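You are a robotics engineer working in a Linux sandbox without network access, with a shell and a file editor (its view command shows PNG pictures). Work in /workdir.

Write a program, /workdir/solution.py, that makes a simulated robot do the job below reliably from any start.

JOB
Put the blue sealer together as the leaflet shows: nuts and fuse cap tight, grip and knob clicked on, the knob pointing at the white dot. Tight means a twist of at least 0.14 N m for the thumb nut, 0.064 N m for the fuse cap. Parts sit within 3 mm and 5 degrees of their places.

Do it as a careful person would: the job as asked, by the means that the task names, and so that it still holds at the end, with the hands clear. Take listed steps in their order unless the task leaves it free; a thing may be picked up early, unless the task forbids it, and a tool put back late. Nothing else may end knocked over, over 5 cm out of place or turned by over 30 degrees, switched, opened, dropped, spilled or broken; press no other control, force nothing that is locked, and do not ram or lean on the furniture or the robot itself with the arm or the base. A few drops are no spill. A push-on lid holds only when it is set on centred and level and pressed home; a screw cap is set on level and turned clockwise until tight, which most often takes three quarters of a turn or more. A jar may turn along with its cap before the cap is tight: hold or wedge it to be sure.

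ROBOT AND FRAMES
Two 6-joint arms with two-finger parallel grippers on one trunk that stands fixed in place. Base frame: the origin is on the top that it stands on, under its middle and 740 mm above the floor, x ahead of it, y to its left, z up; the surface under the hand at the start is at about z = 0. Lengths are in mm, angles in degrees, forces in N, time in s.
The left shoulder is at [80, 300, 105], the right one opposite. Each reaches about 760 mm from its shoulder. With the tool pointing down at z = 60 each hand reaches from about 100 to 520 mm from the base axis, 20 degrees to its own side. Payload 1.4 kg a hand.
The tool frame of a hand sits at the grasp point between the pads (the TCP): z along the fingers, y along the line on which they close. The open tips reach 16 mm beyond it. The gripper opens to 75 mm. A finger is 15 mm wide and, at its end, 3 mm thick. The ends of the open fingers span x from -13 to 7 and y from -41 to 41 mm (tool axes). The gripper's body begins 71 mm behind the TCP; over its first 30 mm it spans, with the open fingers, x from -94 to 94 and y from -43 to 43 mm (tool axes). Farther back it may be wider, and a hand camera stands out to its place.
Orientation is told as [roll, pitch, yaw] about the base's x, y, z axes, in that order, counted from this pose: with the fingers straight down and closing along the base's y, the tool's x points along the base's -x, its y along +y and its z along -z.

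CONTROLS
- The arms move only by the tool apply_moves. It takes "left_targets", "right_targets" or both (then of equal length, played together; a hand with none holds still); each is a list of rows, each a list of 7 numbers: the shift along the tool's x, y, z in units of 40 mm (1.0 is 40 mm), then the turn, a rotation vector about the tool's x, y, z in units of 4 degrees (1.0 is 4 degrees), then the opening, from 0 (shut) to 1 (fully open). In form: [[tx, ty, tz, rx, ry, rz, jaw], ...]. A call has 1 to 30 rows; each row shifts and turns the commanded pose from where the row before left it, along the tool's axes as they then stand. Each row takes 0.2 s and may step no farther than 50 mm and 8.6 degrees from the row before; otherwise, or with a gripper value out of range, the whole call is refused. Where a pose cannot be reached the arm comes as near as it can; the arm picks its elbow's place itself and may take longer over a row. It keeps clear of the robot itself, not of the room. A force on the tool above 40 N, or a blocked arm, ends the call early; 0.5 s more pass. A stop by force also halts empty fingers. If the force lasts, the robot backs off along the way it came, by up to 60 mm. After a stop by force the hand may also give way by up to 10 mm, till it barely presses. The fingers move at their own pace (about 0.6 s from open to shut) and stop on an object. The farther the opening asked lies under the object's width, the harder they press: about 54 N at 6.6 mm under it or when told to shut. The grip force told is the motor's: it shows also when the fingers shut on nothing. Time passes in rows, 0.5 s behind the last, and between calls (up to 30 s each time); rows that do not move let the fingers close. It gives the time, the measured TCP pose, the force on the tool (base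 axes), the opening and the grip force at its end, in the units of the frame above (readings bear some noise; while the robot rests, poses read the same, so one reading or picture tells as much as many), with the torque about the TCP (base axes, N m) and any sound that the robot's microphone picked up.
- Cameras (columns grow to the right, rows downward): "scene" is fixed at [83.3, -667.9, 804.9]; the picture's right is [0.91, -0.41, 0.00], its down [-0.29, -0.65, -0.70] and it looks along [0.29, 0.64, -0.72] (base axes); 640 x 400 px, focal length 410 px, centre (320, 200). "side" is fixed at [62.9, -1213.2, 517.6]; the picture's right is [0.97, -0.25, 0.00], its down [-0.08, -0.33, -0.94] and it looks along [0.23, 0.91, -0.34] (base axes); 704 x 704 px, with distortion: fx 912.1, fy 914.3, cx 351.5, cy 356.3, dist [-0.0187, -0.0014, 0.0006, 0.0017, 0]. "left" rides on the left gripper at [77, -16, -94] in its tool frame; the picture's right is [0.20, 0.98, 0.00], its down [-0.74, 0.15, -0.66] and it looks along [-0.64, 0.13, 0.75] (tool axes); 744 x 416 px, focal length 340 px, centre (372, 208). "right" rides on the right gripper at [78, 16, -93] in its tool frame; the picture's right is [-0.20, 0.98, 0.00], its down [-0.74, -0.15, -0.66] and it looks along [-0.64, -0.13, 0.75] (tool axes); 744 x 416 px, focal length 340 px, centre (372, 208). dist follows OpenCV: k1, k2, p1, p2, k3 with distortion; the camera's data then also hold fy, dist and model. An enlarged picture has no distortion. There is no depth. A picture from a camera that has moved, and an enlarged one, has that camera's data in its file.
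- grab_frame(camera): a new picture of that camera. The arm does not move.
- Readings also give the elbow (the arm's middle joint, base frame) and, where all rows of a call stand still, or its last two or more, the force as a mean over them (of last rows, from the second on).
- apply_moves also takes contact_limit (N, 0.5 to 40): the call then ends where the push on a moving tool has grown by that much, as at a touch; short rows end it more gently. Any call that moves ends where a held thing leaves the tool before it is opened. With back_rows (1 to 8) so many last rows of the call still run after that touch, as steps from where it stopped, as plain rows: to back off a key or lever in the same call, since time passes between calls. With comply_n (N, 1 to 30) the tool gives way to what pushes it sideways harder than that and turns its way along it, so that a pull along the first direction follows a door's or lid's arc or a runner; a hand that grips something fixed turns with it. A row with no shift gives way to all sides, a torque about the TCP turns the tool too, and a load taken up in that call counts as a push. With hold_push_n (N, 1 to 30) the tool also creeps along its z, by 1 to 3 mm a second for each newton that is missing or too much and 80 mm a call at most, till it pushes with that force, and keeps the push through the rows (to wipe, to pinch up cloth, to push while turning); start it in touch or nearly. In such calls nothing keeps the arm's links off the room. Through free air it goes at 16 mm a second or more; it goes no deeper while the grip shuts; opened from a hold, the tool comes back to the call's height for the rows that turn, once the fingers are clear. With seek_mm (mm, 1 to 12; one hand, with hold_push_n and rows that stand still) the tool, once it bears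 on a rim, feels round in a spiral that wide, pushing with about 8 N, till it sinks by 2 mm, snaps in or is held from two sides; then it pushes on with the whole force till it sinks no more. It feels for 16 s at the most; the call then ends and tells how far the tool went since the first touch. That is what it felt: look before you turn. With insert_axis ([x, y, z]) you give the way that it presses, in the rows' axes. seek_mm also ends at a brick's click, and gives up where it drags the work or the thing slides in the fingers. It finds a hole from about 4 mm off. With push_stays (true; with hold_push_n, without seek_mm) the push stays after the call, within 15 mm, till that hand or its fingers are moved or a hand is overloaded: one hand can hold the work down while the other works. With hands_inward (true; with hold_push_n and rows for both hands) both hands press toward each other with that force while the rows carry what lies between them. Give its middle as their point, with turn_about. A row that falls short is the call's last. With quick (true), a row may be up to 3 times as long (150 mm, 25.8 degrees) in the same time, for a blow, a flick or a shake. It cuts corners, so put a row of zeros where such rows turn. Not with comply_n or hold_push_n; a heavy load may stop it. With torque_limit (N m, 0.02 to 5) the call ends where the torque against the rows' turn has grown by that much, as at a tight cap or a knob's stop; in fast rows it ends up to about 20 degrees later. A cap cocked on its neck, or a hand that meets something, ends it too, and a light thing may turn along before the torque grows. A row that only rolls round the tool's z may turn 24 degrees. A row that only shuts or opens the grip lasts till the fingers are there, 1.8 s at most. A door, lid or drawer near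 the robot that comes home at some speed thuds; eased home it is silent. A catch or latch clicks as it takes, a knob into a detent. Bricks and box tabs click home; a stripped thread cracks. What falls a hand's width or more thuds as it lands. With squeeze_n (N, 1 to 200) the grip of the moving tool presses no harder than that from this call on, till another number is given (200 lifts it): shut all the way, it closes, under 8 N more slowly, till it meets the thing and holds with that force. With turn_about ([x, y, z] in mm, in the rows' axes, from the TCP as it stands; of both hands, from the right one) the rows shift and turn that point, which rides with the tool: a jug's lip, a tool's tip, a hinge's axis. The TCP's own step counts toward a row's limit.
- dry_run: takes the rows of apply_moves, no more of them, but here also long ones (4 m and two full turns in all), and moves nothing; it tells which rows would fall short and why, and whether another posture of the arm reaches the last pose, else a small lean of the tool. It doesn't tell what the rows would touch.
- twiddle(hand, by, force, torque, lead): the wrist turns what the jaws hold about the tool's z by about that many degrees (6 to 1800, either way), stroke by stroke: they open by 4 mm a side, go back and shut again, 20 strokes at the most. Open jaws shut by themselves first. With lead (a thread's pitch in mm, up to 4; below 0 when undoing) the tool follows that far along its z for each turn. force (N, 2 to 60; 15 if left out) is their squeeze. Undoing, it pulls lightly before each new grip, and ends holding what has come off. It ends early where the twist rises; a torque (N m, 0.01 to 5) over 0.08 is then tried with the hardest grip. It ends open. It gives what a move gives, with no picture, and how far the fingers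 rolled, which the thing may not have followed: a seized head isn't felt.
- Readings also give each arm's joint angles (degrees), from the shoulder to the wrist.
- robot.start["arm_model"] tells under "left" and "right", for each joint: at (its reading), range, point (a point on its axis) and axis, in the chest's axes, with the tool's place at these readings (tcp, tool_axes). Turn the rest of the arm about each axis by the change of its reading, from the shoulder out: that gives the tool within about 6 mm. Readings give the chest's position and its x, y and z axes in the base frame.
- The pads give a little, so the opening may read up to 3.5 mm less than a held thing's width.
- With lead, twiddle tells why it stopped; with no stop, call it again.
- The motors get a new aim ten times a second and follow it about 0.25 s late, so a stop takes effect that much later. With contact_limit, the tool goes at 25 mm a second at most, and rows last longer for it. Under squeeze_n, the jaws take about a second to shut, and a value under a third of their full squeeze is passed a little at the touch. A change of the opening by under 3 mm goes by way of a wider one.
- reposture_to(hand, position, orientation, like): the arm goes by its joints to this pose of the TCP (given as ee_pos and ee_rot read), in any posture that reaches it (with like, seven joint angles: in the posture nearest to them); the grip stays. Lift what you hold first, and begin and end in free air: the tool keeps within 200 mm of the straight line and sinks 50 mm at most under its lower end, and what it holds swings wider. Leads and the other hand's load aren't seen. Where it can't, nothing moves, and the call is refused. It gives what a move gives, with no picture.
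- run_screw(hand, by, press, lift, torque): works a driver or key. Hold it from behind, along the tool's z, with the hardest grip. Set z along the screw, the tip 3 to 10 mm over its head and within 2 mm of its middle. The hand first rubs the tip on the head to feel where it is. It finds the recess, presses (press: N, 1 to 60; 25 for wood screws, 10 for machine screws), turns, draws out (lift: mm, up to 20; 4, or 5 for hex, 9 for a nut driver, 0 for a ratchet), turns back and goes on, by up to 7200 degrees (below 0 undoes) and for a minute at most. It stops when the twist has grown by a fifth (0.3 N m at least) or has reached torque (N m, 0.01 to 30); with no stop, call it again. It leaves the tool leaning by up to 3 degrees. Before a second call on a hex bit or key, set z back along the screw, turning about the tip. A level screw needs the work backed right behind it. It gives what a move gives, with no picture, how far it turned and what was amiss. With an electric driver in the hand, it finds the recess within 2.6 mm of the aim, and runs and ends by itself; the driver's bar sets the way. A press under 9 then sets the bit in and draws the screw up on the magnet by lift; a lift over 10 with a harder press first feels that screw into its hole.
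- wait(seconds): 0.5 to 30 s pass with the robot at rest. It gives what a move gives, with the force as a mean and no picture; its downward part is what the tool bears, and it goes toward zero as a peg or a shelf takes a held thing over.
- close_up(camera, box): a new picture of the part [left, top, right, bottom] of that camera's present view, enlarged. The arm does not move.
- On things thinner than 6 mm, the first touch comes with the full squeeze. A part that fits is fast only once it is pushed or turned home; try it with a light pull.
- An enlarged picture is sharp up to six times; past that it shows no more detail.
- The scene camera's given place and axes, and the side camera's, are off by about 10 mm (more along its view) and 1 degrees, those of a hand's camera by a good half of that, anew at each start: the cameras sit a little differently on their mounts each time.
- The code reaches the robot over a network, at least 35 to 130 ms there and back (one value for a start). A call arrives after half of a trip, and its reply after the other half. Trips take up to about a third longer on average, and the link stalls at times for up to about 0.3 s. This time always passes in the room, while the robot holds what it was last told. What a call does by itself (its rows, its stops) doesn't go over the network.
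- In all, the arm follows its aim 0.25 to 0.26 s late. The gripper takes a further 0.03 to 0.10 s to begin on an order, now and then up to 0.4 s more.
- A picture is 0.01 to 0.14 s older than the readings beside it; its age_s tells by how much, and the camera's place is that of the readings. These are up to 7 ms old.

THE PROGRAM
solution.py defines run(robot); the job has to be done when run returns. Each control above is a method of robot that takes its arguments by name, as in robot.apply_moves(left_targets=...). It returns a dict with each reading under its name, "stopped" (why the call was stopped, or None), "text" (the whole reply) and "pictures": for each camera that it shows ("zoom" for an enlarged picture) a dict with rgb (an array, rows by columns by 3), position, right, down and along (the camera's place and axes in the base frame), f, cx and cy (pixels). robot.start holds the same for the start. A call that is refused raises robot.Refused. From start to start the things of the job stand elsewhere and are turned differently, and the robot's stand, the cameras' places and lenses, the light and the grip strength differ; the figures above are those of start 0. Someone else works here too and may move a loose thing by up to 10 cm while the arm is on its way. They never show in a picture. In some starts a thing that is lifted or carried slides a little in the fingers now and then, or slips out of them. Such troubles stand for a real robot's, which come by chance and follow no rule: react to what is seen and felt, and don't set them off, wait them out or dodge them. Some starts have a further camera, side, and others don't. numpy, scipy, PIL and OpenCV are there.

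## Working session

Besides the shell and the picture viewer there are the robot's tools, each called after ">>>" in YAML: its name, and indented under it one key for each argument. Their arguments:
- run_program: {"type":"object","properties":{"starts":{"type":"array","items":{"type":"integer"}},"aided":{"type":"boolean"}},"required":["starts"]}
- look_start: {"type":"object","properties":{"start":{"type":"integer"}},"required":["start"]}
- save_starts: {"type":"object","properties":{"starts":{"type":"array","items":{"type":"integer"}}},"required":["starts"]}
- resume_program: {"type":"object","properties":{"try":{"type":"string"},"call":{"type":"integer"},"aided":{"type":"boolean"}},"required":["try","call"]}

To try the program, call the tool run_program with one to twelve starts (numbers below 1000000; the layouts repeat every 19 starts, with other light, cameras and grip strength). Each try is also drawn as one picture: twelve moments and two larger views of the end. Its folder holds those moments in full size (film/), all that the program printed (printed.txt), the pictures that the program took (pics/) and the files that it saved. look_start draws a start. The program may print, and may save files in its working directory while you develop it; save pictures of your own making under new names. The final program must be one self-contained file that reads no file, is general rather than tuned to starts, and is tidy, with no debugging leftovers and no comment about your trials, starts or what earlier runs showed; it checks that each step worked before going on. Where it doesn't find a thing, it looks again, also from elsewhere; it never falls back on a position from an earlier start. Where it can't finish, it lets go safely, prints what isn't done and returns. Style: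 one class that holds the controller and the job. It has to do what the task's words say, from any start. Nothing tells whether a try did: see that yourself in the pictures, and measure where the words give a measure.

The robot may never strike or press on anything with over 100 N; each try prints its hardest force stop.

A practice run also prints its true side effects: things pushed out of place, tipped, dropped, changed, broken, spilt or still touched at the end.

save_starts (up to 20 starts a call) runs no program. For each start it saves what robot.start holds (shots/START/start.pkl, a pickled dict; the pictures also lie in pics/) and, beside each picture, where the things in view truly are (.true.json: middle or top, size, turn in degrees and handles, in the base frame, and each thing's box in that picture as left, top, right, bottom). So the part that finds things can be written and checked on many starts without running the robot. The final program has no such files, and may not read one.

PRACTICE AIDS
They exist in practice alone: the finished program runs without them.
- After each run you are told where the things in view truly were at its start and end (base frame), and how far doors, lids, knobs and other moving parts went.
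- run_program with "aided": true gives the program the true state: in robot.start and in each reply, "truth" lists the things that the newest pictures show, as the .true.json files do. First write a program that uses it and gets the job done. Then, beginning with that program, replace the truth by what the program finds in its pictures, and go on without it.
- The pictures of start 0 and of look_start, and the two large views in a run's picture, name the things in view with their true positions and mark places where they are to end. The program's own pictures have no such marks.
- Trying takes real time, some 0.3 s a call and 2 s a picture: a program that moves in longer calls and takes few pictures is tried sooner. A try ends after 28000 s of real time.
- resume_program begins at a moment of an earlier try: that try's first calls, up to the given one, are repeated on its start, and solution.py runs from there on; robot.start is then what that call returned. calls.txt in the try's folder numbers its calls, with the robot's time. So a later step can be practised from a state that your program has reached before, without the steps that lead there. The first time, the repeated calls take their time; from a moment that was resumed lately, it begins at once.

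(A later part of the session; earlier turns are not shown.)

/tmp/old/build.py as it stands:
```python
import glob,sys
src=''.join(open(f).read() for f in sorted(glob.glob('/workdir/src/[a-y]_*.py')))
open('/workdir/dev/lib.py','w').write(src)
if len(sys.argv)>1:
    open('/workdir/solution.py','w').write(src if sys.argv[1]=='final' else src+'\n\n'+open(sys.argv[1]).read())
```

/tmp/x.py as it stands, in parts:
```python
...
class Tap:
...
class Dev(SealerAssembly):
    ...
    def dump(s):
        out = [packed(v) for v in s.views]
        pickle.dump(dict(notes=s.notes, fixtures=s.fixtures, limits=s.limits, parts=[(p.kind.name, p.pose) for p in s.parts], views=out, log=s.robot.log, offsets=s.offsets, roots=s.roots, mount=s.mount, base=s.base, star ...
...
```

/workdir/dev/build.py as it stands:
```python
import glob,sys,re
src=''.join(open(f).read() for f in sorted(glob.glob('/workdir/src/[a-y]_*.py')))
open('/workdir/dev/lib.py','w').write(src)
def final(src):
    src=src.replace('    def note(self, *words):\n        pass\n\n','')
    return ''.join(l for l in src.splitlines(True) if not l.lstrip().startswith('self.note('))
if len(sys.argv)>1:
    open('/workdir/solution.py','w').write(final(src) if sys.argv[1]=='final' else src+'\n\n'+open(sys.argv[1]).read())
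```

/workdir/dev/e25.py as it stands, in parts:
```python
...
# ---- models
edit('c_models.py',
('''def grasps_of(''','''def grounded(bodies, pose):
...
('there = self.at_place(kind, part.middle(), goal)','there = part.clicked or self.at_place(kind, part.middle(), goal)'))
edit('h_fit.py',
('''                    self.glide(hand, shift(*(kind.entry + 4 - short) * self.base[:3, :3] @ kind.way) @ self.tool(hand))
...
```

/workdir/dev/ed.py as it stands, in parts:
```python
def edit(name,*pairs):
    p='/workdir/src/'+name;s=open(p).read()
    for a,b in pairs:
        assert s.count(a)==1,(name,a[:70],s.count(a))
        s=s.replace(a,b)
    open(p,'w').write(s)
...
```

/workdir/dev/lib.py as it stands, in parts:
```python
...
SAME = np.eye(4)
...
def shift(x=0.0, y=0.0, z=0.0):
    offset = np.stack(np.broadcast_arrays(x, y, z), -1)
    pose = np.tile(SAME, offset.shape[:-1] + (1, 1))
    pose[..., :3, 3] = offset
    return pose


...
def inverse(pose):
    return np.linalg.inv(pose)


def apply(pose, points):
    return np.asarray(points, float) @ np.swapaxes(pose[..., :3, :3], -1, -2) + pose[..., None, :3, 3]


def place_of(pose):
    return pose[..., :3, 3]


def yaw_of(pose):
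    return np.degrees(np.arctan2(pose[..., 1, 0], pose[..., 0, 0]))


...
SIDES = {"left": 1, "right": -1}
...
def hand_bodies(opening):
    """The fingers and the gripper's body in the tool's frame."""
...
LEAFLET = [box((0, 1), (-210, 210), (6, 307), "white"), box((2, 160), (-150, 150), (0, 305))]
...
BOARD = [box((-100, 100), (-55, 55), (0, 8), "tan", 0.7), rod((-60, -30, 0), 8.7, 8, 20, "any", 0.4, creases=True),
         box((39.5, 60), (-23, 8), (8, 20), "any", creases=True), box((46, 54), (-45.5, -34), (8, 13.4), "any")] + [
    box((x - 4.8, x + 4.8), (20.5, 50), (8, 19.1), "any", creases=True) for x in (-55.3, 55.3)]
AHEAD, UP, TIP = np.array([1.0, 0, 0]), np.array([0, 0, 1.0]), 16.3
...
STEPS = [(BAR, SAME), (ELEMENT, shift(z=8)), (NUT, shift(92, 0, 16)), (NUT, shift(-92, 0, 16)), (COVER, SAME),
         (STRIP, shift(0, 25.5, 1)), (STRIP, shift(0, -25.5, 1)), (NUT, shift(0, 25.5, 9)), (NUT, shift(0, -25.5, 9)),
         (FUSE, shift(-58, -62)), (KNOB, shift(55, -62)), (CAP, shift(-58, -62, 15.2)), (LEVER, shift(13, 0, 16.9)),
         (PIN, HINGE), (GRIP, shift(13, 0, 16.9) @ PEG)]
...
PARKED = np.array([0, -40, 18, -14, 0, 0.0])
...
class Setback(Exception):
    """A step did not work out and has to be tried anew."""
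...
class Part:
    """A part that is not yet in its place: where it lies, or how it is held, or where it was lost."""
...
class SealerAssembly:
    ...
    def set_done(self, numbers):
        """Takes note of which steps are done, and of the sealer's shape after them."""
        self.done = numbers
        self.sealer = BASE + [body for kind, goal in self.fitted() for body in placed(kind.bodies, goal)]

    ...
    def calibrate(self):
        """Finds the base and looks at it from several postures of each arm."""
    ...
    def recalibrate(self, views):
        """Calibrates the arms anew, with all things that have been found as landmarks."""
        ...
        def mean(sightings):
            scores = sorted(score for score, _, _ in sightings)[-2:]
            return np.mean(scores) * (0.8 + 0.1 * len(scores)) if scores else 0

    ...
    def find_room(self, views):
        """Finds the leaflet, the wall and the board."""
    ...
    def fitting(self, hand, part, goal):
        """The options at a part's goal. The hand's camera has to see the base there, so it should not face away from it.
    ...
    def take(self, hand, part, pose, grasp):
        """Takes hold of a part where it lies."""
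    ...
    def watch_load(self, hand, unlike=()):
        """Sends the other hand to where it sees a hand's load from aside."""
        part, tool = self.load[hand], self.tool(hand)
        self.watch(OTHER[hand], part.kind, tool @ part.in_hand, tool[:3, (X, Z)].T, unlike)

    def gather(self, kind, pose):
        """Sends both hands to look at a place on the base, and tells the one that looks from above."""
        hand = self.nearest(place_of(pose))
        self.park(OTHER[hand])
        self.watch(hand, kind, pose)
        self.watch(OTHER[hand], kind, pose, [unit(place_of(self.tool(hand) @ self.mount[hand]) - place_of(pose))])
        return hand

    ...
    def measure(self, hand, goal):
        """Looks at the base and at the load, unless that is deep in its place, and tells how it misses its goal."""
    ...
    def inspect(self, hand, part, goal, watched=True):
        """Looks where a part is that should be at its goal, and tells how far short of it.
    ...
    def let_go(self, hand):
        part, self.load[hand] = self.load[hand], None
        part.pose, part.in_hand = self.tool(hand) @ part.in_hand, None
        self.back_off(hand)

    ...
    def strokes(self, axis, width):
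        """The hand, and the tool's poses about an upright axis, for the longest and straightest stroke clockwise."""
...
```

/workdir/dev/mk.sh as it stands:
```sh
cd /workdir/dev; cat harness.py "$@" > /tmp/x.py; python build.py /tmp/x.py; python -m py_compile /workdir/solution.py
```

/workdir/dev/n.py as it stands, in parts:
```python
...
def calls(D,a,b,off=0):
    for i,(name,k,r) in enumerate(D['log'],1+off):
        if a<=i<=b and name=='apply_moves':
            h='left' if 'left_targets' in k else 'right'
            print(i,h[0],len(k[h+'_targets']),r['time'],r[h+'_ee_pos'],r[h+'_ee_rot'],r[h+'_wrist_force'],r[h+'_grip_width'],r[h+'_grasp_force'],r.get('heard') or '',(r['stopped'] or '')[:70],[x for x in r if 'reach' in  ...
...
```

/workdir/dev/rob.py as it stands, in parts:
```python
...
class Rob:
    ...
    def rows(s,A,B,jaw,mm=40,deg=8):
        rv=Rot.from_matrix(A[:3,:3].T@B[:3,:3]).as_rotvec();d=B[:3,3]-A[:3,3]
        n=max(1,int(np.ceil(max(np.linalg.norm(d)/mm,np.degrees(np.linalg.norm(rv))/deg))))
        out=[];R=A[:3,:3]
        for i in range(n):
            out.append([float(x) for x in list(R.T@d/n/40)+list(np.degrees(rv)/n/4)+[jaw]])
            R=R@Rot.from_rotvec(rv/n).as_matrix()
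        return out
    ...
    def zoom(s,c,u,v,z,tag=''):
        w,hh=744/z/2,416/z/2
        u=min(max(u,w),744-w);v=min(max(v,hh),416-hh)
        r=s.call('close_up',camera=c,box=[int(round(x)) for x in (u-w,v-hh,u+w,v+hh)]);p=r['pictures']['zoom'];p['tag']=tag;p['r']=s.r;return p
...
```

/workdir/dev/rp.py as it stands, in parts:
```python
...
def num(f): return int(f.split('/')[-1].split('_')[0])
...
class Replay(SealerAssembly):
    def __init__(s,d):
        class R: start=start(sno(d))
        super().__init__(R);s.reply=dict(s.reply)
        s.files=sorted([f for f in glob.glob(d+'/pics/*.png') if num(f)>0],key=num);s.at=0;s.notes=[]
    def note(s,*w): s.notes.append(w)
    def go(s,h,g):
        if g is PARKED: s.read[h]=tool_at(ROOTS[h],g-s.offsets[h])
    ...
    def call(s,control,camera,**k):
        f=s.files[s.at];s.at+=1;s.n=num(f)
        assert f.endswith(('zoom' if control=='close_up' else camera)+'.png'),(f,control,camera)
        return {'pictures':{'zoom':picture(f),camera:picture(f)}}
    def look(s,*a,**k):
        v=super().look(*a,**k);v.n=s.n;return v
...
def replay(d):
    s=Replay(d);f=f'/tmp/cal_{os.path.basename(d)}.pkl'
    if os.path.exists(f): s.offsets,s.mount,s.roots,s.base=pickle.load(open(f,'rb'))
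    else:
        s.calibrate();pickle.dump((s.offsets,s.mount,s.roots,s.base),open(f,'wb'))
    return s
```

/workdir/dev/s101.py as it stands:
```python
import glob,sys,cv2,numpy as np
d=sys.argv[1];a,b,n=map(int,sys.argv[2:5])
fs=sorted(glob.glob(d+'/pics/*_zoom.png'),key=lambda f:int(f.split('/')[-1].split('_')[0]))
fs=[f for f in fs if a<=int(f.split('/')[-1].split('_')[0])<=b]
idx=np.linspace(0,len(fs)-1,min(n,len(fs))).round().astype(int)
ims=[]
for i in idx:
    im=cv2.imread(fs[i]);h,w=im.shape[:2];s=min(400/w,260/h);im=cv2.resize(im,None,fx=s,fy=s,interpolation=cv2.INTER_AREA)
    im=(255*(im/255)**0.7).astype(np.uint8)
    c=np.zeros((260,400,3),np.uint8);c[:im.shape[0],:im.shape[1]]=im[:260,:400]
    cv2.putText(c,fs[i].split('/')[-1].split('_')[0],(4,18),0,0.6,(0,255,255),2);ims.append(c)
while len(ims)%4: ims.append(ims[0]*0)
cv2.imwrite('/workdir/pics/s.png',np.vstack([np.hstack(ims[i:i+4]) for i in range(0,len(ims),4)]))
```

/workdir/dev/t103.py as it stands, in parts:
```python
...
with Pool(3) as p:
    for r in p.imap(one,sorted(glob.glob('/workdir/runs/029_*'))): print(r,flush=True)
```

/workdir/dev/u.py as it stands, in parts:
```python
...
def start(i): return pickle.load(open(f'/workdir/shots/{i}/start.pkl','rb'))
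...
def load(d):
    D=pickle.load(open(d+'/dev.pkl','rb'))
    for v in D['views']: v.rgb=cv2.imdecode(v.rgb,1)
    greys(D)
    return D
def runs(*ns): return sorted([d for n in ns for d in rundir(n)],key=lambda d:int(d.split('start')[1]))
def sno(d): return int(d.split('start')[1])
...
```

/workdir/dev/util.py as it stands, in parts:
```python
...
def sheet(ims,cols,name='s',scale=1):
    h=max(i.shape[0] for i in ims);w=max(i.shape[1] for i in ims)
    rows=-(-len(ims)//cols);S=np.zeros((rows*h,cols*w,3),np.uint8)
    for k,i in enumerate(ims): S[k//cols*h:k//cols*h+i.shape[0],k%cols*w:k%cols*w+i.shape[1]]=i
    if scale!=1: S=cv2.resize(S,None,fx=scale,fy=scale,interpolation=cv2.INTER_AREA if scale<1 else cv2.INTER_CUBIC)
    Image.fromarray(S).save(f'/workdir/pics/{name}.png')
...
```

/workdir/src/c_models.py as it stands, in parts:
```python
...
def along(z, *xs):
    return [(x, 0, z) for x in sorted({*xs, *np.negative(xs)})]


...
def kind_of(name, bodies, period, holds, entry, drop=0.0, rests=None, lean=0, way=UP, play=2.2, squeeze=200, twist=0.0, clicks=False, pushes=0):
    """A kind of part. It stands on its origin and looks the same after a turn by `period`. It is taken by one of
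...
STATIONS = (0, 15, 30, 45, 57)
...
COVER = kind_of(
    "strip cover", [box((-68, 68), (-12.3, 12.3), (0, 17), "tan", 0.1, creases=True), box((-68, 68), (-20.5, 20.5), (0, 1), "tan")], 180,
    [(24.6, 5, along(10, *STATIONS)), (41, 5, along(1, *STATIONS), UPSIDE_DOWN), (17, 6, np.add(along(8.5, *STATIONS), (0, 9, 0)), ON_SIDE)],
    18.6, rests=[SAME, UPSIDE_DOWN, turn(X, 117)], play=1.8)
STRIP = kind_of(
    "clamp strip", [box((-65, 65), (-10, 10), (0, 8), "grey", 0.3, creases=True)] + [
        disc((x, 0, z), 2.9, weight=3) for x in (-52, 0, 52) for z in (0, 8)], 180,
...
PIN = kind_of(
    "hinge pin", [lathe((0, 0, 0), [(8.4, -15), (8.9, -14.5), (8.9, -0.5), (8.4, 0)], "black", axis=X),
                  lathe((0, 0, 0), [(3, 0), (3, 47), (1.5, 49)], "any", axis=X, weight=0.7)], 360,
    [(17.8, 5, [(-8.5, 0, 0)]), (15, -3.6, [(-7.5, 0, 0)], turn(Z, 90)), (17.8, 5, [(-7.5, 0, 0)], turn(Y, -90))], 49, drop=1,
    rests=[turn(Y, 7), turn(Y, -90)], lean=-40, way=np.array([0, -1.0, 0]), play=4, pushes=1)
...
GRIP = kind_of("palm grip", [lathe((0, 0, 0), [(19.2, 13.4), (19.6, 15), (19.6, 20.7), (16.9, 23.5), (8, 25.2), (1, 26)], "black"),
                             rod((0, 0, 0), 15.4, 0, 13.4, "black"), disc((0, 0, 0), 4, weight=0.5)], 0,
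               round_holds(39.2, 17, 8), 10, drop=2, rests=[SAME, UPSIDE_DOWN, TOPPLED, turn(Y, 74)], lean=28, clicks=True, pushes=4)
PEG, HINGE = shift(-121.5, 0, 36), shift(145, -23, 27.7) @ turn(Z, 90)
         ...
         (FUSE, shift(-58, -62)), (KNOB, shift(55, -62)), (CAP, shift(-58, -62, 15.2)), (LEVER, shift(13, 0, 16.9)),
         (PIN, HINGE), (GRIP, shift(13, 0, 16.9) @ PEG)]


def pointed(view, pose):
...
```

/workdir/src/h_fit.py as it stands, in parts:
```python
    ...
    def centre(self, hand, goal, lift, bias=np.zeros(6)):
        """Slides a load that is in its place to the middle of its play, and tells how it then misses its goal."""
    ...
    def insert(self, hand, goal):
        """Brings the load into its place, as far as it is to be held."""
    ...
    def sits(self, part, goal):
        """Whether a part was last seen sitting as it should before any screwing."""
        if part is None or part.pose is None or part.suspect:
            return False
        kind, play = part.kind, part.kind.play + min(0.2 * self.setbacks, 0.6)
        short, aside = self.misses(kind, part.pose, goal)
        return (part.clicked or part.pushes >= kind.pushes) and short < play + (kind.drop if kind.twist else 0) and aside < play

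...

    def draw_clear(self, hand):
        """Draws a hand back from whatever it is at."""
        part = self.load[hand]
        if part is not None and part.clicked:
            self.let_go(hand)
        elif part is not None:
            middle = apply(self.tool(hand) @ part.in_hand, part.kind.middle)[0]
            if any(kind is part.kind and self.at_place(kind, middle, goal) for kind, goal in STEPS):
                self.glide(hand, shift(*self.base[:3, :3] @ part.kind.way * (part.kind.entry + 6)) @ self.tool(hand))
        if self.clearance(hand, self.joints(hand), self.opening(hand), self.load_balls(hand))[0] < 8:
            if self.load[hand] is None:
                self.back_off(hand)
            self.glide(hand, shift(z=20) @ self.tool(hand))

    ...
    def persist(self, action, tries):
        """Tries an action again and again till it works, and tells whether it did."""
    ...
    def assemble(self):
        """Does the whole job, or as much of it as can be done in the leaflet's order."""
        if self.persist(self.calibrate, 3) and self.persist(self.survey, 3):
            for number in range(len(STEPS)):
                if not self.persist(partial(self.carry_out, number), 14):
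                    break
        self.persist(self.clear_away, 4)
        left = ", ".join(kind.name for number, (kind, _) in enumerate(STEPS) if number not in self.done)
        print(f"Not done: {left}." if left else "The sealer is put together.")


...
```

```bash
cd /workdir/dev; export OMP_NUM_THREADS=1; grep -n "def hand_balls" -A22 ../src/*.py | cut -d- -f3- ; cat > t104.py <<'EOF'
from rp import *
from multiprocessing import Pool
def one(d):
    s=replay(d);out=[]
    s.limits[0,2]=0;s.limits[1,1]=900
    for h in SIDES: s.go(h,PARKED)
    for k in (7,8):
        s.set_done(list(range(k)));goal=STEPS[k][1]
        h,T=s.strokes(s.base@goal@shift(z=14.5),21.4);T=inverse(s.base)@T
        lows=[]
        for o in (21.4,32.4):
            P=apply(T,np.vstack([b.corners for b in hand_bodies(o)])).reshape(-1,3);P=P[abs(P[:,1])<14]
            lows.append(P[:,2].min()-17)
        out.append(f'{h[0]} n{len(T)} tilt{np.degrees(np.arccos(-T[:,2,2].clip(-1,1))).max():.0f} tip{apply(T,[(0,0,TIP)])[:,0,2].mean():.1f} over {lows[0]:.1f} {lows[1]:.1f}')
    return f'{sno(d)} {place_of(s.base).round()} '+' | '.join(out)
with Pool(2) as p:
    for r in p.imap(one,sorted(glob.glob('/workdir/runs/029_*'))): print(r,flush=True)
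EOF
time python t104.py; python s101.py ../runs/029_start101 1025 1180 8; cat > t105.py <<'EOF'
from u import *
for d in runs(28):
    D=pickle.load(open(d+'/dev.pkl','rb'));k=0;rows={}
    for w in D['notes']:
        if w[2]=='done': k+=1
        if w[2]=='stroke' and k in(7,8): rows.setdefault(k,[]).append(w[6][2])
    print(sno(d),{k:np.round(v,1).tolist() for k,v in rows.items()})
EOF
python t105.py
```

```text
../src/a_geometry.py:155:def hand_balls(hand, opening, load=()):
    """The middles, in the tool's frame, and the radii of the balls that fill a hand and what it holds."""
    groups = [HAND_BALLS * [1, SIDES[hand], 1, 1], FINGER_BALLS, FINGER_BALLS * [1, -1, 1, 1], np.reshape(load, (-1, 4))]
    travel = np.outer(np.repeat([0, 0.5, -0.5, 0], [len(group) for group in groups]), (0, 1, 0))
    return np.vstack(groups)[:, :3] + np.multiply.outer(opening, travel), np.vstack(groups)[:, 3]


def strain(hand, tools):
    """What it costs to tilt a hand as some poses do; endless where that is too far or the hand would touch the table."""
    balls = np.r_[HAND_BALLS * [1, SIDES[hand], 1, 1], FINGER_BALLS[[19, -1]]]
    lowest = (tools[..., Z, :3] @ balls[:, :3].T - balls[:, 3]).min(-1) + tools[..., Z, 3]
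    tilt = np.degrees(np.arccos(-tools[..., Z, Z].clip(-1, 1)))
    return np.where((tilt < 55) & (lowest > 0), (tilt / 25) ** 2, np.inf)


def arm_balls(hand, root, joints, opening, load=()):
    """The middles and radii of the balls that fill an arm, from the shoulder out."""
    poses = links(root, joints)
    groups = [(link, balls[:, :3], balls[:, 3]) for link, balls in LINK_BALLS.items()] + [(6, *hand_balls(hand, opening, load))]
    return np.concatenate([apply(poses[link], middles) for link, middles, _ in groups], -2), np.concatenate([radii for *_, radii in groups])


def apart(middles, radii, others, sizes):
100 [434. 250.  50.] l n21 tilt20 tip21.2 over 3.6 2.9 | l n32 tilt0 tip19.5 over 2.5 2.5
101 [434.  20.  50.] l n13 tilt20 tip21.2 over 3.6 2.9 | r n30 tilt15 tip19.6 over 3.3 2.0
103 [430. 254.  50.] l n23 tilt20 tip21.2 over 3.6 2.9 | l n32 tilt0 tip19.5 over 2.5 2.5
104 [382. 363.  50.] l n33 tilt0 tip19.5 over 2.5 2.5 | l n33 tilt0 tip19.5 over 2.5 2.5
105 [410. 241.  50.] l n31 tilt10 tip21.1 over 4.4 3.4 | l n33 tilt0 tip19.5 over 2.5 2.5
106 [431. 352.  50.] l n23 tilt20 tip21.2 over 3.6 2.9 | l n32 tilt0 tip19.5 over 2.5 2.5
107 [424. 246.  50.] l n27 tilt20 tip21.2 over 3.6 2.9 | l n32 tilt0 tip19.5 over 2.5 2.5
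108 [386. 151.  50.] l n33 tilt0 tip19.5 over 2.5 2.5 | l n33 tilt0 tip19.5 over 2.5 2.5
110 [436. 235.  50.] l n19 tilt20 tip21.2 over 3.6 2.9 | l n33 tilt0 tip19.5 over 2.5 2.5
112 [407. 162.  50.] l n31 tilt10 tip21.1 over 4.4 3.4 | l n33 tilt0 tip19.5 over 2.5 2.5
96 [418. 154.  50.] l n27 tilt10 tip21.1 over 4.4 3.4 | l n32 tilt0 tip19.5 over 2.5 2.5
97 [395.  59.  50.] l n31 tilt10 tip21.1 over 4.4 3.4 | l n32 tilt0 tip19.5 over 2.5 2.5
57 {7: [15.7, 14.7, 15.3, 12.6, 13.6, 12.7, 12.4, 11.6, 11.6, 12.0], 8: [14.8, 14.8, 15.3, 14.3, 13.3, 13.4, 12.9, 12.8, 11.5, 11.1, 10.7]}
58 {7: [14.9, 15.8, 15.6, 15.8, 15.1, 15.0, 14.0, 13.5, 13.9, 12.5, 11.7, 10.7, 11.6, 9.7], 8: [13.9, 14.6, 15.4, 14.0, 13.5, 13.7, 13.0, 11.9, 11.9, 11.9, 10.1]}
60 {7: [13.5, 13.6, 13.5, 13.5, 12.6, 12.9, 11.8, 12.3, 11.2, 10.7, 10.9], 8: [13.4, 13.6, 13.8, 13.2, 13.0, 12.3, 12.3, 12.6, 10.8, 11.2]}
61 {7: [16.0, 17.1, 14.4, 15.0, 15.5, 17.0, 15.0, 15.3, 14.3, 13.9, 14.2, 13.6, 14.0, 13.9, 13.6, 14.0], 8: [14.8, 15.1, 15.1, 13.6, 14.1, 12.6, 13.2, 12.4, 11.4, 11.9]}
63 {7: [16.8, 15.4, 15.8, 15.7, 14.4, 15.2, 14.5, 14.3, 13.2, 14.1, 13.3, 12.9, 13.1, 11.9, 11.5, 11.7, 12.2, 11.7, 10.5, 12.2, 11.8], 8: [14.8, 16.9, 16.8, 15.8, 14.8, 13.6, 13.5, 12.9, 13.2, 11.3, 11.4, 8.9]}
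64 {7: [16.5, 16.7, 15.4, 15.3, 15.3, 13.5, 14.4, 14.2, 13.3, 12.8, 13.0, 12.9, 15.5], 8: [14.4, 13.5, 13.8, 12.8, 13.3, 12.7, 12.6, 12.3, 12.2, 12.5]}
68 {7: [13.8, 14.0, 14.5, 12.8, 11.8, 12.9, 11.4, 11.8, 11.0, 10.2, 9.8, 11.1, 9.8], 8: [14.3, 14.5, 15.0, 14.5, 13.2, 12.9, 11.8, 11.2, 10.2, 10.7, 10.4]}
69 {7: [14.6, 14.3, 14.3, 13.6, 13.2, 12.3, 12.3, 11.2, 10.9, 10.9, 10.1], 8: [15.4, 15.0, 14.2, 14.2, 14.0, 12.7, 12.0, 12.8, 11.5, 11.5]}
71 {7: [12.5, 12.7, 12.7, 12.8, 12.7, 12.1, 11.7, 11.4, 10.7, 10.2], 8: [13.6, 14.1, 13.7, 13.1, 11.1, 12.1, 11.7, 11.2, 10.2, 11.0]}
73 {7: [15.6, 15.0, 16.5, 15.6, 15.6, 15.0, 17.6, 13.3, 11.2, 11.2, 12.1, 11.5], 8: [14.6, 13.9, 14.4, 14.9, 14.2, 13.8, 13.7, 13.2, 12.6, 11.4, 10.7]}
75 {7: [18.9, 17.0, 16.8, 16.5, 14.7, 14.7, 13.2, 16.8, 14.4, 12.7, 11.6], 8: [15.5, 14.0, 14.0, 13.2, 13.5, 13.1, 12.8, 10.6, 11.0, 12.0, 10.6]}
85 {7: [13.3, 13.6, 14.0, 13.2, 12.8, 12.6, 11.9, 11.4, 11.3, 10.5, 10.6, 10.7, 11.5, 10.6], 8: [14.0, 14.8, 13.5, 13.5, 14.0, 12.6, 12.4, 12.0, 11.8, 10.5, 10.5]}
real	0m21.766s
user	0m38.456s
sys	0m1.999s
```

View /workdir/pics/s.png

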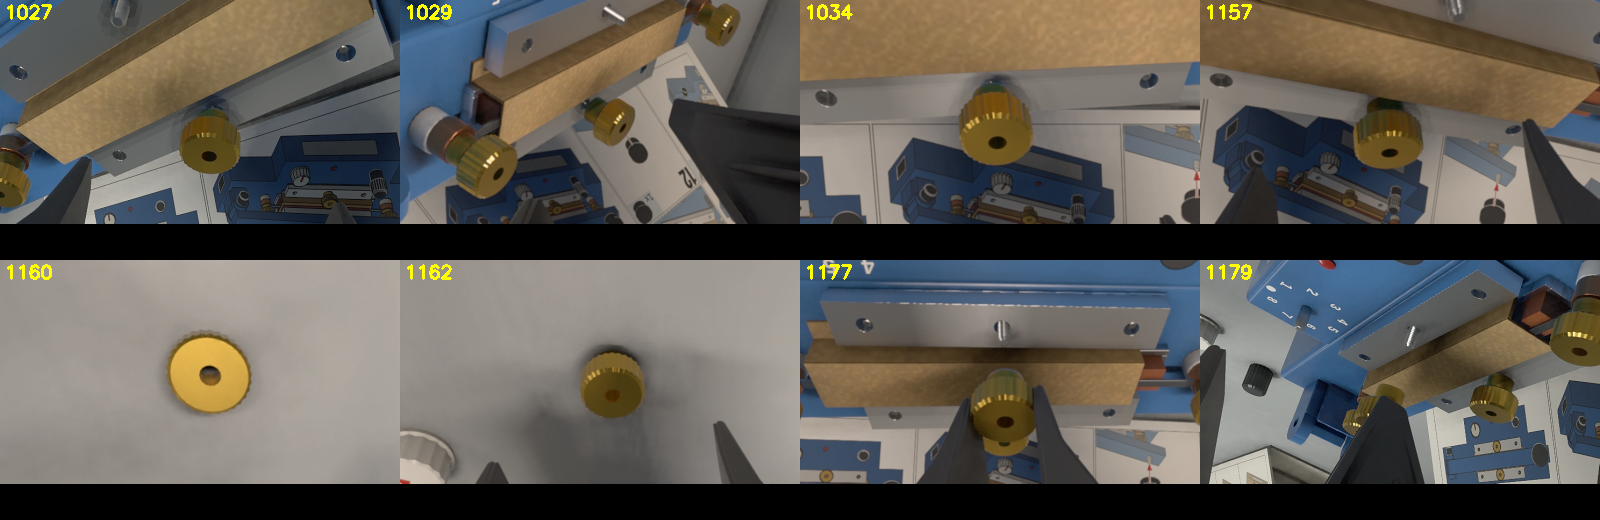

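```bash
cd /workdir/dev; export OMP_NUM_THREADS=1; cat ed.py; python - <<'EOF'
from ed import edit
edit('c_models.py',('''STRIP = kind_of(
''','''CLAMPED_COVER = kind_of(COVER.name, COVER.bodies, 180, [(24.6, 3.5, along(15, *STATIONS))], 3, play=1.8)
STRIP = kind_of(
'''),('''         (PIN, HINGE), (GRIP, shift(13, 0, 16.9) @ PEG)]
''','''         (PIN, HINGE), (GRIP, shift(13, 0, 16.9) @ PEG)]
COVER_STEP, LAST_NUT_STEP = 4, 8
'''))
edit('h_fit.py',('''    def draw_clear(self, hand):
''','''    def slide_back(self, part, goal):
        """Pinches a part that has slid from its place and slides it back. Tells the hand."""
        options = {hand: self.fitting(hand, part, inverse(self.base) @ part.pose) for hand in SIDES}
        hand = min(SIDES, key=lambda hand: options[hand][0].min())
        costs, poses = options[hand]
        if not np.isfinite(costs).any():
            raise Setback(f"the {part.kind.name} can't be reached")
        end = goal @ inverse(part.pose) @ poses[costs.argmin()]
        self.note("slide", hand, costs.min(), place_of(part.kind.grasps[costs.argmin()]), -part.kind.grasps[costs.argmin()][2, 2])
        self.take(hand, part, poses[costs.argmin()], costs.argmin())
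        self.watch_load(hand)
        self.measure(hand, end)
        self.centre(hand, end, 0)
        self.let_go(hand)
        return hand

    def realign_cover(self):
        """Makes sure that the strip cover, which can slide along under the clamp strips, is still in its place."""
        self.set_done([number for number in self.done if number != COVER_STEP])
        goal = STEPS[COVER_STEP][1]
        part = Part(CLAMPED_COVER, self.base @ goal, clicked=True)
        self.inspect(self.gather(part.kind, part.pose), part, goal)
        if part.pose is not None and not self.sits(part, goal):
            print("The strip cover has shifted and is slid back.")
            self.inspect(self.slide_back(part, goal), part, goal)
        if not self.sits(part, goal):
            raise Setback("the strip cover was not seen in its place")
        self.set_done(sorted(self.done + [COVER_STEP]))

    def draw_clear(self, hand):
'''),('''        if self.persist(self.calibrate, 3) and self.persist(self.survey, 3):
            for number in range(len(STEPS)):
                if not self.persist(partial(self.carry_out, number), 14):
                    break
''','''        actions = [partial(self.carry_out, number) for number in range(len(STEPS))]
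        actions.insert(LAST_NUT_STEP + 1, self.realign_cover)
        if self.persist(self.calibrate, 3) and self.persist(self.survey, 3):
            for action in actions:
                if not self.persist(action, 14):
                    break
'''))
EOF
python build.py; grep -n "def find_room" -A22 ../src/e_find.py;  grep -n "def sweep" -A20 ../src/e_find.py; tail -2 ../runs/029_start101/calls.txt; head -20 ../runs/029_start101/calls.txt; cut -d' ' -f4 ../runs/029_start101/calls.txt | sort | uniq -c
```

```text
def edit(name,*pairs):
    p='/workdir/src/'+name;s=open(p).read()
    for a,b in pairs:
        assert s.count(a)==1,(name,a[:70],s.count(a))
        s=s.replace(a,b)
    open(p,'w').write(s)
def between(name,a,b):
    s=open('/workdir/src/'+name).read();i=s.index(a);return s[i:s.index(b,i+1)] if b else s[i:]
146:    def find_room(self, views):
147-        """Finds the leaflet, the wall and the board."""
148-        self.fixtures, self.limits[:, 1] = [], (-600, max(self.limits[1, 1], self.base[1, 3] + 300))
149-        for _ in range(4):
150-            leaflet, wall = self.find_leaflet(self.screened(views)), self.find_wall(self.screened(views))
151-            if leaflet is not None and wall is not None:
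152-                break
153-            self.sweep(views, self.work_area() + [(0, 0), (300, 150)], 1)
154-        else:
155-            raise Setback("the leaflet or the wall was not found")
156-        self.fixtures.append((LEAFLET, leaflet))
157-        self.limits[1, :2] = leaflet[0, 3] + 200, wall
158-        for count in (4, 2, 2):
159-            self.sweep(views, self.work_area(), count)
160-            boards = self.spot(self.screened(views), BOARD, SAME, 360, self.work_area())
161-            if boards and boards[0][1] > 0.38:
162-                self.fixtures.append((BOARD, boards[0][0]))
163-                break
164-
165-    def survey(self):
166-        """Finds what stands in the room, and the parts. The fuse stands in a socket of the board."""
167-        views, finds, loose = self.survey_views, [], [part for part in self.parts if part.kind is not FUSE]
168-        self.allot([], loose, 0)
137:    def sweep(self, views, area, count):
138-        """Adds pictures of a part of the table, about `count` with each hand."""
139-        cells = grid(*(np.arange(low + 20, high - 10, 25) for low, high in area), [0])
140-        cells[(self.gaps(cells + 25 * UP, 0, self.parts, floor=False) < 0) & (length(cells - place_of(self.base)) < 185), Z] = BASE_HEIGHT
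141-        for hand in sorted(SIDES, key=lambda hand: abs(self.joints(hand) - PARKED).max() < 8):
142-            mine = cells[:, 1] * SIDES[hand] > -60
143-            for _ in range(round(2 * count * mine.mean())):
144-                views.append(self.look_round(hand, cells[mine], self.coverage(views, cells[mine]) ** 2))
145-
146-    def find_room(self, views):
147-        """Finds the leaflet, the wall and the board."""
148-        self.fixtures, self.limits[:, 1] = [], (-600, max(self.limits[1, 1], self.base[1, 3] + 300))
149-        for _ in range(4):
150-            leaflet, wall = self.find_leaflet(self.screened(views)), self.find_wall(self.screened(views))
151-            if leaflet is not None and wall is not None:
152-                break
153-            self.sweep(views, self.work_area() + [(0, 0), (300, 150)], 1)
154-        else:
155-            raise Setback("the leaflet or the wall was not found")
156-        self.fixtures.append((LEAFLET, leaflet))
157-        self.limits[1, :2] = leaflet[0, 3] + 200, wall
1713 2523.9 s apply_moves
1714 2526.3 s apply_moves
1 0.8 s apply_moves
2 1.6 s reposture_to
3 3.4 s apply_moves
4 3.5 s grab_frame
5 3.6 s close_up
6 4.6 s apply_moves
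7 5.4 s reposture_to
8 7.3 s apply_moves
9 7.3 s grab_frame
10 7.5 s close_up
11 10.8 s apply_moves
12 10.9 s grab_frame
13 18.6 s apply_moves
14 18.6 s grab_frame
15 25.3 s apply_moves
16 25.4 s grab_frame
17 29.7 s apply_moves
18 29.8 s grab_frame
19 36.6 s apply_moves
20 39.7 s apply_moves
   1127 apply_moves
    301 close_up
    278 grab_frame
      8 reposture_to
```

```bash
cd /workdir/dev; export OMP_NUM_THREADS=1; mkdir -p res; cat > t106.py <<'EOF'
from rp import *
from multiprocessing import Pool
def one(d):
    s=Replay(d);s.calibrate();V=s.survey_views
    while 'zoom' not in s.files[s.at]:
        V.append(s.look(s.files[s.at][:-4].split('_')[-1]))
    s.sweep=lambda *a:None;s.find_room(V);s.recalibrate(V)
    C=[l.split() for l in open(d+'/calls.txt')];k=0;ends=[]
    for c in C:
        if c[3]=='apply_moves': k+=1
        else:
            if k>36: ends.append((int(c[0])+1,k))
            k=0
    n=ends[3][0];s.limits[0,2]=0
    pickle.dump(dict(time=float(C[n-1][1]),start=s.robot.start,v=dict(offsets=s.offsets,mount=s.mount,roots=s.roots,base=s.base,limits=s.limits),fx=[p for _,p in s.fixtures]),open(f'res/{sno(d)}.pkl','wb'))
    return sno(d),ends,C[n-1][1],yaw_of(s.base).round()
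with Pool(2) as p:
    for r in p.imap(one,[f'/workdir/runs/029_start{i}' for i in (101,106,108,100)]): print(r,flush=True)
EOF
time python t106.py; cat > x13.py <<'EOF'
def run(robot):
    import glob
    D = min((pickle.load(open(f, 'rb')) for f in glob.glob('/workdir/dev/res/*.pkl')), key=lambda D: abs(D['time'] - robot.start['time']))
    tap = Tap(robot); tap.start = D['start']; s = Dev(tap); vars(s).update(D['v']); s.fixtures = list(zip((LEAFLET, BOARD), D['fx']))
    s.call('wait', seconds=0.5); s.aim = dict(s.read); s.parts = s.parts[9:]; s.set_done(list(range(9)))
    t = time.time()
    try:
        print(s.persist(s.realign_cover, 5))
        for x in (-7, 7):
            def spoil():
                s.set_done([n for n in s.done if n != 4]); part = Part(CLAMPED_COVER, s.base, clicked=True)
                s.inspect(s.gather(part.kind, part.pose), part, SAME); s.slide_back(part, shift(x))
            s.note('spoil', x); s.persist(spoil, 3); s.note('realign')
            print(s.persist(s.realign_cover, 5))
        s.persist(s.clear_away, 3)
    except Exception: traceback.print_exc()
    for w in s.notes:
        if w[2] in ('inspect',): print(w[0], round(w[1]), 'inspect', round(w[4], 2), w[5])
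        if w[2] in ('misses',): print(' ', round(w[3], 1), round(w[4], 1), w[5][:3], end=';')
        if w[2] in ('slide', 'spoil', 'realign', 'gripped', 'setback'): print(w[0], *w[2:])
    print('real', round(time.time() - t)); s.dump()
EOF
sh mk.sh x13.py
```

```text
(101, [(171, 44), (564, 87), (680, 61), (1098, 118), (1215, 68), (1421, 50)], '1710.5', np.float64(-88.0))
(106, [(311, 82), (450, 82), (890, 84), (1001, 64), (1219, 40)], '1825.9', np.float64(-91.0))
(108, [(317, 80), (425, 61), (816, 81), (935, 66)], '1571.1', np.float64(-90.0))
(100, [(337, 62), (470, 84), (785, 69), (928, 80), (1194, 73)], '1565.0', np.float64(-90.0))
real	0m22.711s
user	0m42.320s
sys	0m0.992s
```

>>> resume_program:
  try: "029_start101"
  call: 1215

```text
start 101: the program ran to its end; ended at 1982 s after 64 calls; force stops 0; side effects: none; picture: runs/031_start101/film.png
truly, at the start (base frame, mm): sealer base middle [408.0, -2.0, 45.0], turned -88.0 degrees; insulating bar middle [163.0, 260.0, 7.0], turned -56.0 degrees; heating element middle [356.0, 288.0, 18.0], turned -100.0 degrees; strip cover middle [498.0, 325.0, 8.0], turned -16.0 degrees; clamp strip middle [218.0, -341.0, 4.0], turned 178.0 degrees; clamp strip middle [592.0, -256.0, 4.0], turned -54.0 degrees; fuse middle [302.0, 358.0, 24.0], turned 80.0 degrees; pressure arm middle [154.0, 29.0, 23.0], turned -79.0 degrees; hinge pin middle [297.0, 285.0, 15.0], turned 94.0 degrees; thumb nut middle [284.0, -82.0, 9.0], turned -38.0 degrees; thumb nut middle [255.0, -133.0, 9.0], turned -84.0 degrees; thumb nut middle [294.0, -184.0, 9.0], turned 14.0 degrees; thumb nut middle [296.0, -241.0, 9.0], turned -164.0 degrees; fuse cap middle [419.0, -284.0, 11.0], turned 31.0 degrees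; timer knob middle [358.0, -253.0, 9.0], turned -10.0 degrees; palm grip middle [83.0, -154.0, 13.0], turned -16.0 degrees
truly, at the end (base frame, mm): sealer base middle [408.0, -2.0, 45.0], turned -88.0 degrees; insulating bar middle [431.0, 19.0, 57.0], turned -88.0 degrees; heating element middle [431.0, 19.0, 62.0], turned 92.0 degrees; strip cover middle [431.0, 9.0, 58.0], turned -88.0 degrees; clamp strip middle [457.0, 20.0, 56.0], turned 92.0 degrees; clamp strip middle [406.0, 17.0, 56.0], turned 92.0 degrees; fuse middle [302.0, 358.0, 24.0], turned 80.0 degrees; pressure arm middle [154.0, 29.0, 23.0], turned -79.0 degrees; hinge pin middle [297.0, 285.0, 15.0], turned 94.0 degrees; thumb nut middle [428.0, 111.0, 75.0], turned -33.0 degrees; thumb nut middle [457.0, 20.0, 69.0], turned -105.0 degrees; thumb nut middle [406.0, 18.0, 69.0], turned -34.0 degrees; thumb nut middle [435.0, -73.0, 75.0], turned 180.0 degrees; fuse cap middle [419.0, -284.0, 11.0], turned 31.0 degrees; timer knob middle [358.0, -253.0, 9.0], turned -10.0 degrees; palm grip middle [83.0, -154.0, 13.0], turned -16.0 degrees
e commanded pose is now the measured one
Setback: the base was not found
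Setback: the base was not found
5 setback Setback('the left arm was stopped: stopped in row 14 (left hand): the arm was blocked; the commanded pose is now the measured one')
7 setback Setback('the left arm was stopped: stopped in row 4 (left hand): the arm was blocked (forearm on something outside); the commanded pose is now the measured one')
9 setback Setback('the left arm was stopped: stopped in row 3 (left hand): the arm was blocked (forearm on something outside); the commanded pose is now the measured one')
15 setback Setback('the base was not made out')
18 setback Setback('the base was not found')
18 spoil -7
23 setback Setback('the base was not made out')
26 setback Setback('the base was not found')
27 setback Setback('the left arm was stopped: stopped in row 3 (left hand): the arm was blocked (forearm on something outside); the commanded pose is now the measured one')
27 realign
33 setback Setback('the base was not made out')
35 setback Setback('the left arm was stopped: stopped in row 14 (left hand): the arm was blocked; the commanded pose is now the measured one')
38 setback Setback('the base was not found')
40 setback Setback('the base was not found')
41 setback Setback('the left arm was stopped: stopped in row 5 (left hand): the arm was blocked (forearm on something outside); the commanded pose is now the measured one')
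41 spoil 7
43 setback Setback('the left arm was stopped: stopped in row 2 (left hand): the arm was blocked; the commanded pose is now the measured one')
45 setback Setback('the left arm was stopped: stopped in row 4 (left hand): the arm was blocked (forearm on something outside); the commanded pose is now the measured one')
48 setback Setback('the base was not found')
48 realign
49 setback Setback('the left arm was stopped: stopped in row 4 (left hand): the arm was blocked; the commanded pose is now the measured one')
52 setback Setback('the base was not found')
53 setback Setback('the left arm was stopped: stopped in row 3 (left hand): the arm was blocked; the commanded pose is now the measured one')
56 setback Setback('the base was not found')
58 setback Setback('the base was not found')
59 setback Setback('the left arm was stopped: stopped in row 5 (left hand): the arm was blocked (forearm on something outside); the commanded pose is now the measured one')
62 setback Setback('the base was not found')
64 setback Setback('the base was not found')
real 105
```

```bash
cd /workdir/dev; export OMP_NUM_THREADS=1; ls ../runs | tail -3; head -5 ../runs/031_start101/printed.txt; python - <<'EOF'
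from u import *
D=pickle.load(open('/workdir/runs/031_start101/dev.pkl','rb'))
print(D['base'],D['limits'],D['start']['left_ee_pos'],[start(i)['left_ee_pos'] for i in (101,106,108,100)])
for n,k,r in D['log'][:5]: print(n,r['time'],r.get('left_ee_pos'),r.get('right_ee_pos'),r['stopped'])
EOF
```

```text
029_start96
029_start97
031_start101
Setback: the left arm was stopped: stopped in row 14 (left hand): the arm was blocked; the commanded pose is now the measured one
Setback: the left arm was stopped: stopped in row 4 (left hand): the arm was blocked (forearm on something outside); the commanded pose is now the measured one
Setback: the left arm was stopped: stopped in row 3 (left hand): the arm was blocked (forearm on something outside); the commanded pose is now the measured one
Setback: the base was not made out
Setback: the base was not found
[[ -0.02   1.     0.   431.31]
 [ -1.    -0.02   0.   352.28]
 [  0.     0.     1.    50.  ]
 [  0.     0.     0.     1.  ]] [[-200.   -600.      0.  ]
 [ 697.34  731.65  800.  ]] [397.7, 295.1, 122.6] [[398.4, 295.8, 128.1], [397.7, 295.1, 122.6], [398.0, 295.5, 119.5], [396.6, 295.7, 129.2]]
wait 1886.5 [205.2, 298.9, 223.5] [407.8, 10.3, 132.2] None
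reposture_to 1887.3 [205.2, 298.9, 223.5] [407.6, 10.5, 132.4] None
apply_moves 1891.5 [205.2, 298.9, 223.5] [227.9, -295.1, 242.4] None
reposture_to 1892.7 [205.2, 298.9, 223.5] [227.8, -295.2, 242.4] None
apply_moves 1896.2 [411.9, 310.1, 172.0] [227.8, -295.0, 242.2] stopped in row 14 (left hand): the arm was blocked; the commanded pose is now the measured one
```

```bash
cd /workdir/dev; sed -i "s#res/\*.pkl#res/101.pkl#; s#for x in (-7, 7)#for x in (-7,)#; s#realign_cover, 5#realign_cover, 3#g; s#spoil, 3#spoil, 1#" x13.py; sh mk.sh x13.py
```

```text
(no output)
```

>>> resume_program:
  try: "029_start101"
  call: 1215

```text
start 101: the program ran to its end; ended at 2256 s after 414 calls; force stops 0; side effects: none; picture: runs/032_start101/film.png
truly, at the start (base frame, mm): sealer base middle [408.0, -2.0, 45.0], turned -88.0 degrees; insulating bar middle [163.0, 260.0, 7.0], turned -56.0 degrees; heating element middle [356.0, 288.0, 18.0], turned -100.0 degrees; strip cover middle [498.0, 325.0, 8.0], turned -16.0 degrees; clamp strip middle [218.0, -341.0, 4.0], turned 178.0 degrees; clamp strip middle [592.0, -256.0, 4.0], turned -54.0 degrees; fuse middle [302.0, 358.0, 24.0], turned 80.0 degrees; pressure arm middle [154.0, 29.0, 23.0], turned -79.0 degrees; hinge pin middle [297.0, 285.0, 15.0], turned 94.0 degrees; thumb nut middle [284.0, -82.0, 9.0], turned -38.0 degrees; thumb nut middle [255.0, -133.0, 9.0], turned -84.0 degrees; thumb nut middle [294.0, -184.0, 9.0], turned 14.0 degrees; thumb nut middle [296.0, -241.0, 9.0], turned -164.0 degrees; fuse cap middle [419.0, -284.0, 11.0], turned 31.0 degrees; timer knob middle [358.0, -253.0, 9.0], turned -10.0 degrees; palm grip middle [83.0, -154.0, 13.0], turned -16.0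 degrees
truly, at the end (base frame, mm): sealer base middle [408.0, -2.0, 45.0], turned -88.0 degrees; insulating bar middle [432.0, 19.0, 57.0], turned -88.0 degrees; heating element middle [431.0, 19.0, 62.0], turned 92.0 degrees; strip cover middle [432.0, 14.0, 58.0], turned -88.0 degrees; clamp strip middle [457.0, 20.0, 56.0], turned 92.0 degrees; clamp strip middle [406.0, 17.0, 56.0], turned 92.0 degrees; fuse middle [302.0, 358.0, 24.0], turned 80.0 degrees; pressure arm middle [154.0, 29.0, 23.0], turned -79.0 degrees; hinge pin middle [297.0, 285.0, 15.0], turned 94.0 degrees; thumb nut middle [428.0, 111.0, 75.0], turned -33.0 degrees; thumb nut middle [457.0, 20.0, 69.0], turned -105.0 degrees; thumb nut middle [406.0, 18.0, 69.0], turned -34.0 degrees; thumb nut middle [435.0, -73.0, 75.0], turned 180.0 degrees; fuse cap middle [419.0, -284.0, 11.0], turned 31.0 degrees; timer knob middle [358.0, -253.0, 9.0], turned -10.0 degrees; palm grip middle [83.0, -154.0, 13.0], turned -16.0 degrees
'the strip cover was not seen in its place')
126 1998 inspect 0.88 [ 4.8  0.3 -0.6 -0.2  0.1  0.3]
126 slide right 3.101356750880666 [-19.4   0.   27. ] 0.9396926207859084
133 gripped strip cover 24.1 [ 1.   1.8  0.9 -0.2  0.4  0.3]
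  -0.4 4.8 [-4.7 -0.4 -0.5];  -0.5 4.6 [-4.6 -0.3 -0.7];  -0.6 4.5 [-4.5 -0.1 -0.6];  -0.7 4.5 [-4.5  0.  -0.8];  -0.8 4.5 [-4.5  0.  -0.8];  -0.7 4.5 [-4.5  0.1 -0.8];  -0.8 4.5 [-4.5  0.1 -0.8];176 2037 inspect 0.9 [ 4.7  0.3 -0.2  0.9 -0.  -0.1]
176 setback Setback('the strip cover was not seen in its place')
176 spoil -7
184 2046 inspect 0.86 [ 4.8  0.4 -0.5 -0.   0.1 -0.2]
184 slide right 2.6932381730601733 [-59.2   0.   27.6] 0.984807753012208
193 gripped strip cover 24.2 [-1.2  1.3  1.  -0.1 -0.1 -0.1]
  -0.4 11.8 [-11.8  -0.6  -0.5];  -0.3 12.0 [-11.9  -0.5  -0.6];  -0.5 12.0 [-11.9  -0.4  -0.8];  -0.5 11.9 [-11.9  -0.3  -0.8];  -0.6 11.6 [-11.6  -0.1  -0.7];  -0.2 11.7 [-11.7  -0.2  -0.5];  -0.5 11.6 [-11.5  -0.2  -0.5];231 realign
239 2103 inspect 0.89 [ 4.4  0.4 -0.5  0.2  0.  -0.1]
239 slide right 2.6851915629308243 [-47.2   0.   27.6] 0.984807753012208
249 gripped strip cover 23.9 [ 0.3  0.2 -0.4 -0.3 -0.  -0.1]
  -0.4 4.5 [-4.5 -0.6 -0.5];  -0.7 4.6 [-4.4 -0.7 -0.7];  -0.6 4.6 [-4.5 -0.6 -0.6];  -0.6 4.5 [-4.4 -0.6 -0.7];  -0.6 4.5 [-4.4 -0.6 -0.7];  -0.7 4.4 [-4.3 -0.5 -0.7];  -0.6 4.5 [-4.4 -0.5 -0.7];292 2146 inspect 0.9 [ 4.3  0.4 -0.   0.7  0.1  0.1]
292 setback Setback('the strip cover was not seen in its place')
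300 2157 inspect 0.85 [ 4.5  0.4 -0.4 -0.   0.1  0. ]
300 slide right 2.737210772612027 [-59.2   0.   27.6] 0.984807753012208
310 gripped strip cover 24.1 [ 0.6  1.   2.8 -0.1  0.2  0.1]
  -0.4 4.6 [-4.5 -0.6 -0.4];  -0.5 4.5 [-4.5 -0.5 -0.5];  -0.4 4.8 [-4.6 -0.6 -0.5];  -0.4 4.8 [-4.6 -0.6 -0.6];  -0.3 4.6 [-4.5 -0.5 -0.5];  -0.5 4.7 [-4.6 -0.6 -0.6];  -0.4 4.6 [-4.5 -0.5 -0.5];353 2201 inspect 0.88 [ 4.2  0.4 -0.2  0.6  0.1  0.1]
353 setback Setback('the strip cover was not seen in its place')
361 2210 inspect 0.89 [ 4.3  0.4 -0.3  0.5  0.2  0.1]
361 slide right 2.7707090148896354 [-32.2   0.   27.6] 0.984807753012208
369 gripped strip cover 24.4 [ 0.9  1.8  0.4 -0.3  0.1  0. ]
  -0.5 4.3 [-4.3 -0.4 -0.5];  -0.6 4.1 [-4.1 -0.4 -0.6];  -0.7 4.0 [-3.9 -0.3 -0.7];  -0.7 3.9 [-3.9 -0.2 -0.7];  -0.7 3.9 [-3.9 -0.2 -0.7];  -0.6 4.1 [-4.  -0.5 -0.9];  -0.7 4.0 [-3.9 -0.5 -0.9];412 2249 inspect 0.88 [ 4.5 -0.1 -0.2  0.8  0.  -0.3]
412 setback Setback('the strip cover was not seen in its place')
real 844
```

```bash
cd /workdir; export OMP_NUM_THREADS=1; cp -r src dev/src_realign; cp dev/src_029/*.py src/; (cd dev; python build.py final); cmp solution.py dev/final_029.py && cmp solution.py runs/029_start101/solution.py && echo "identical to the tried version"; python -m py_compile solution.py; grep -nE "open\(|pickle|truth|self\.note|/workdir" solution.py
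cd dev; cat > t107.py <<'EOF'
from rp import *
ims=[]
def add(d,f):
    im=cv2.resize(np.array(Image.open(f).convert('RGB')),(400,224),interpolation=cv2.INTER_AREA);im=(255*(im/255)**.7).astype(np.uint8)
    cv2.putText(im,f'{sno(d)}:{num(f)}',(4,18),0,0.6,(255,255,0),2);ims.append(im)
for i in (100,106,108,107):
    d=f'/workdir/runs/029_start{i}';F=sorted([f for f in glob.glob(d+'/pics/*.png') if num(f)>0],key=num)
    C=[l.split()[3] for l in open(d+'/calls.txt')];k=p=0;ends=[]
    for c in C:
        if c in('grab_frame','close_up'):
            if k>27: ends.append((p,k))
            k=0;p+=1
        else: k+=1
    big=[j for j,(p,k) in enumerate(ends) if k>55];p=ends[big[3]+1][0];print(i,ends)
    Zs=[f for f in F[:p] if 'zoom' in f]
    for f in (Zs[-10],Zs[-9],Zs[-7],Zs[-2]): add(d,f)
d='/workdir/runs/029_start108'
Zs=[f for f in sorted(glob.glob(d+'/pics/*zoom.png'),key=num) if 355<num(f)<490]
for j in np.linspace(0,len(Zs)-1,4).astype(int): add(d,Zs[j])
sheet(ims,4)
EOF
python t107.py
```

```text
identical to the tried version
2456:    def reopen(self, kind, suspect):
2470:            self.reopen(FUSE if kind is CAP else LEVER, kind is PIN)
100 [(125, 62), (147, 84), (254, 69), (280, 80), (371, 73)]
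106 [(104, 82), (129, 82), (280, 84), (302, 64), (388, 40)]
108 [(114, 80), (136, 61), (277, 81), (299, 66), (369, 28)]
107 [(77, 39), (127, 79), (158, 82), (264, 94), (286, 64), (360, 37)]
```

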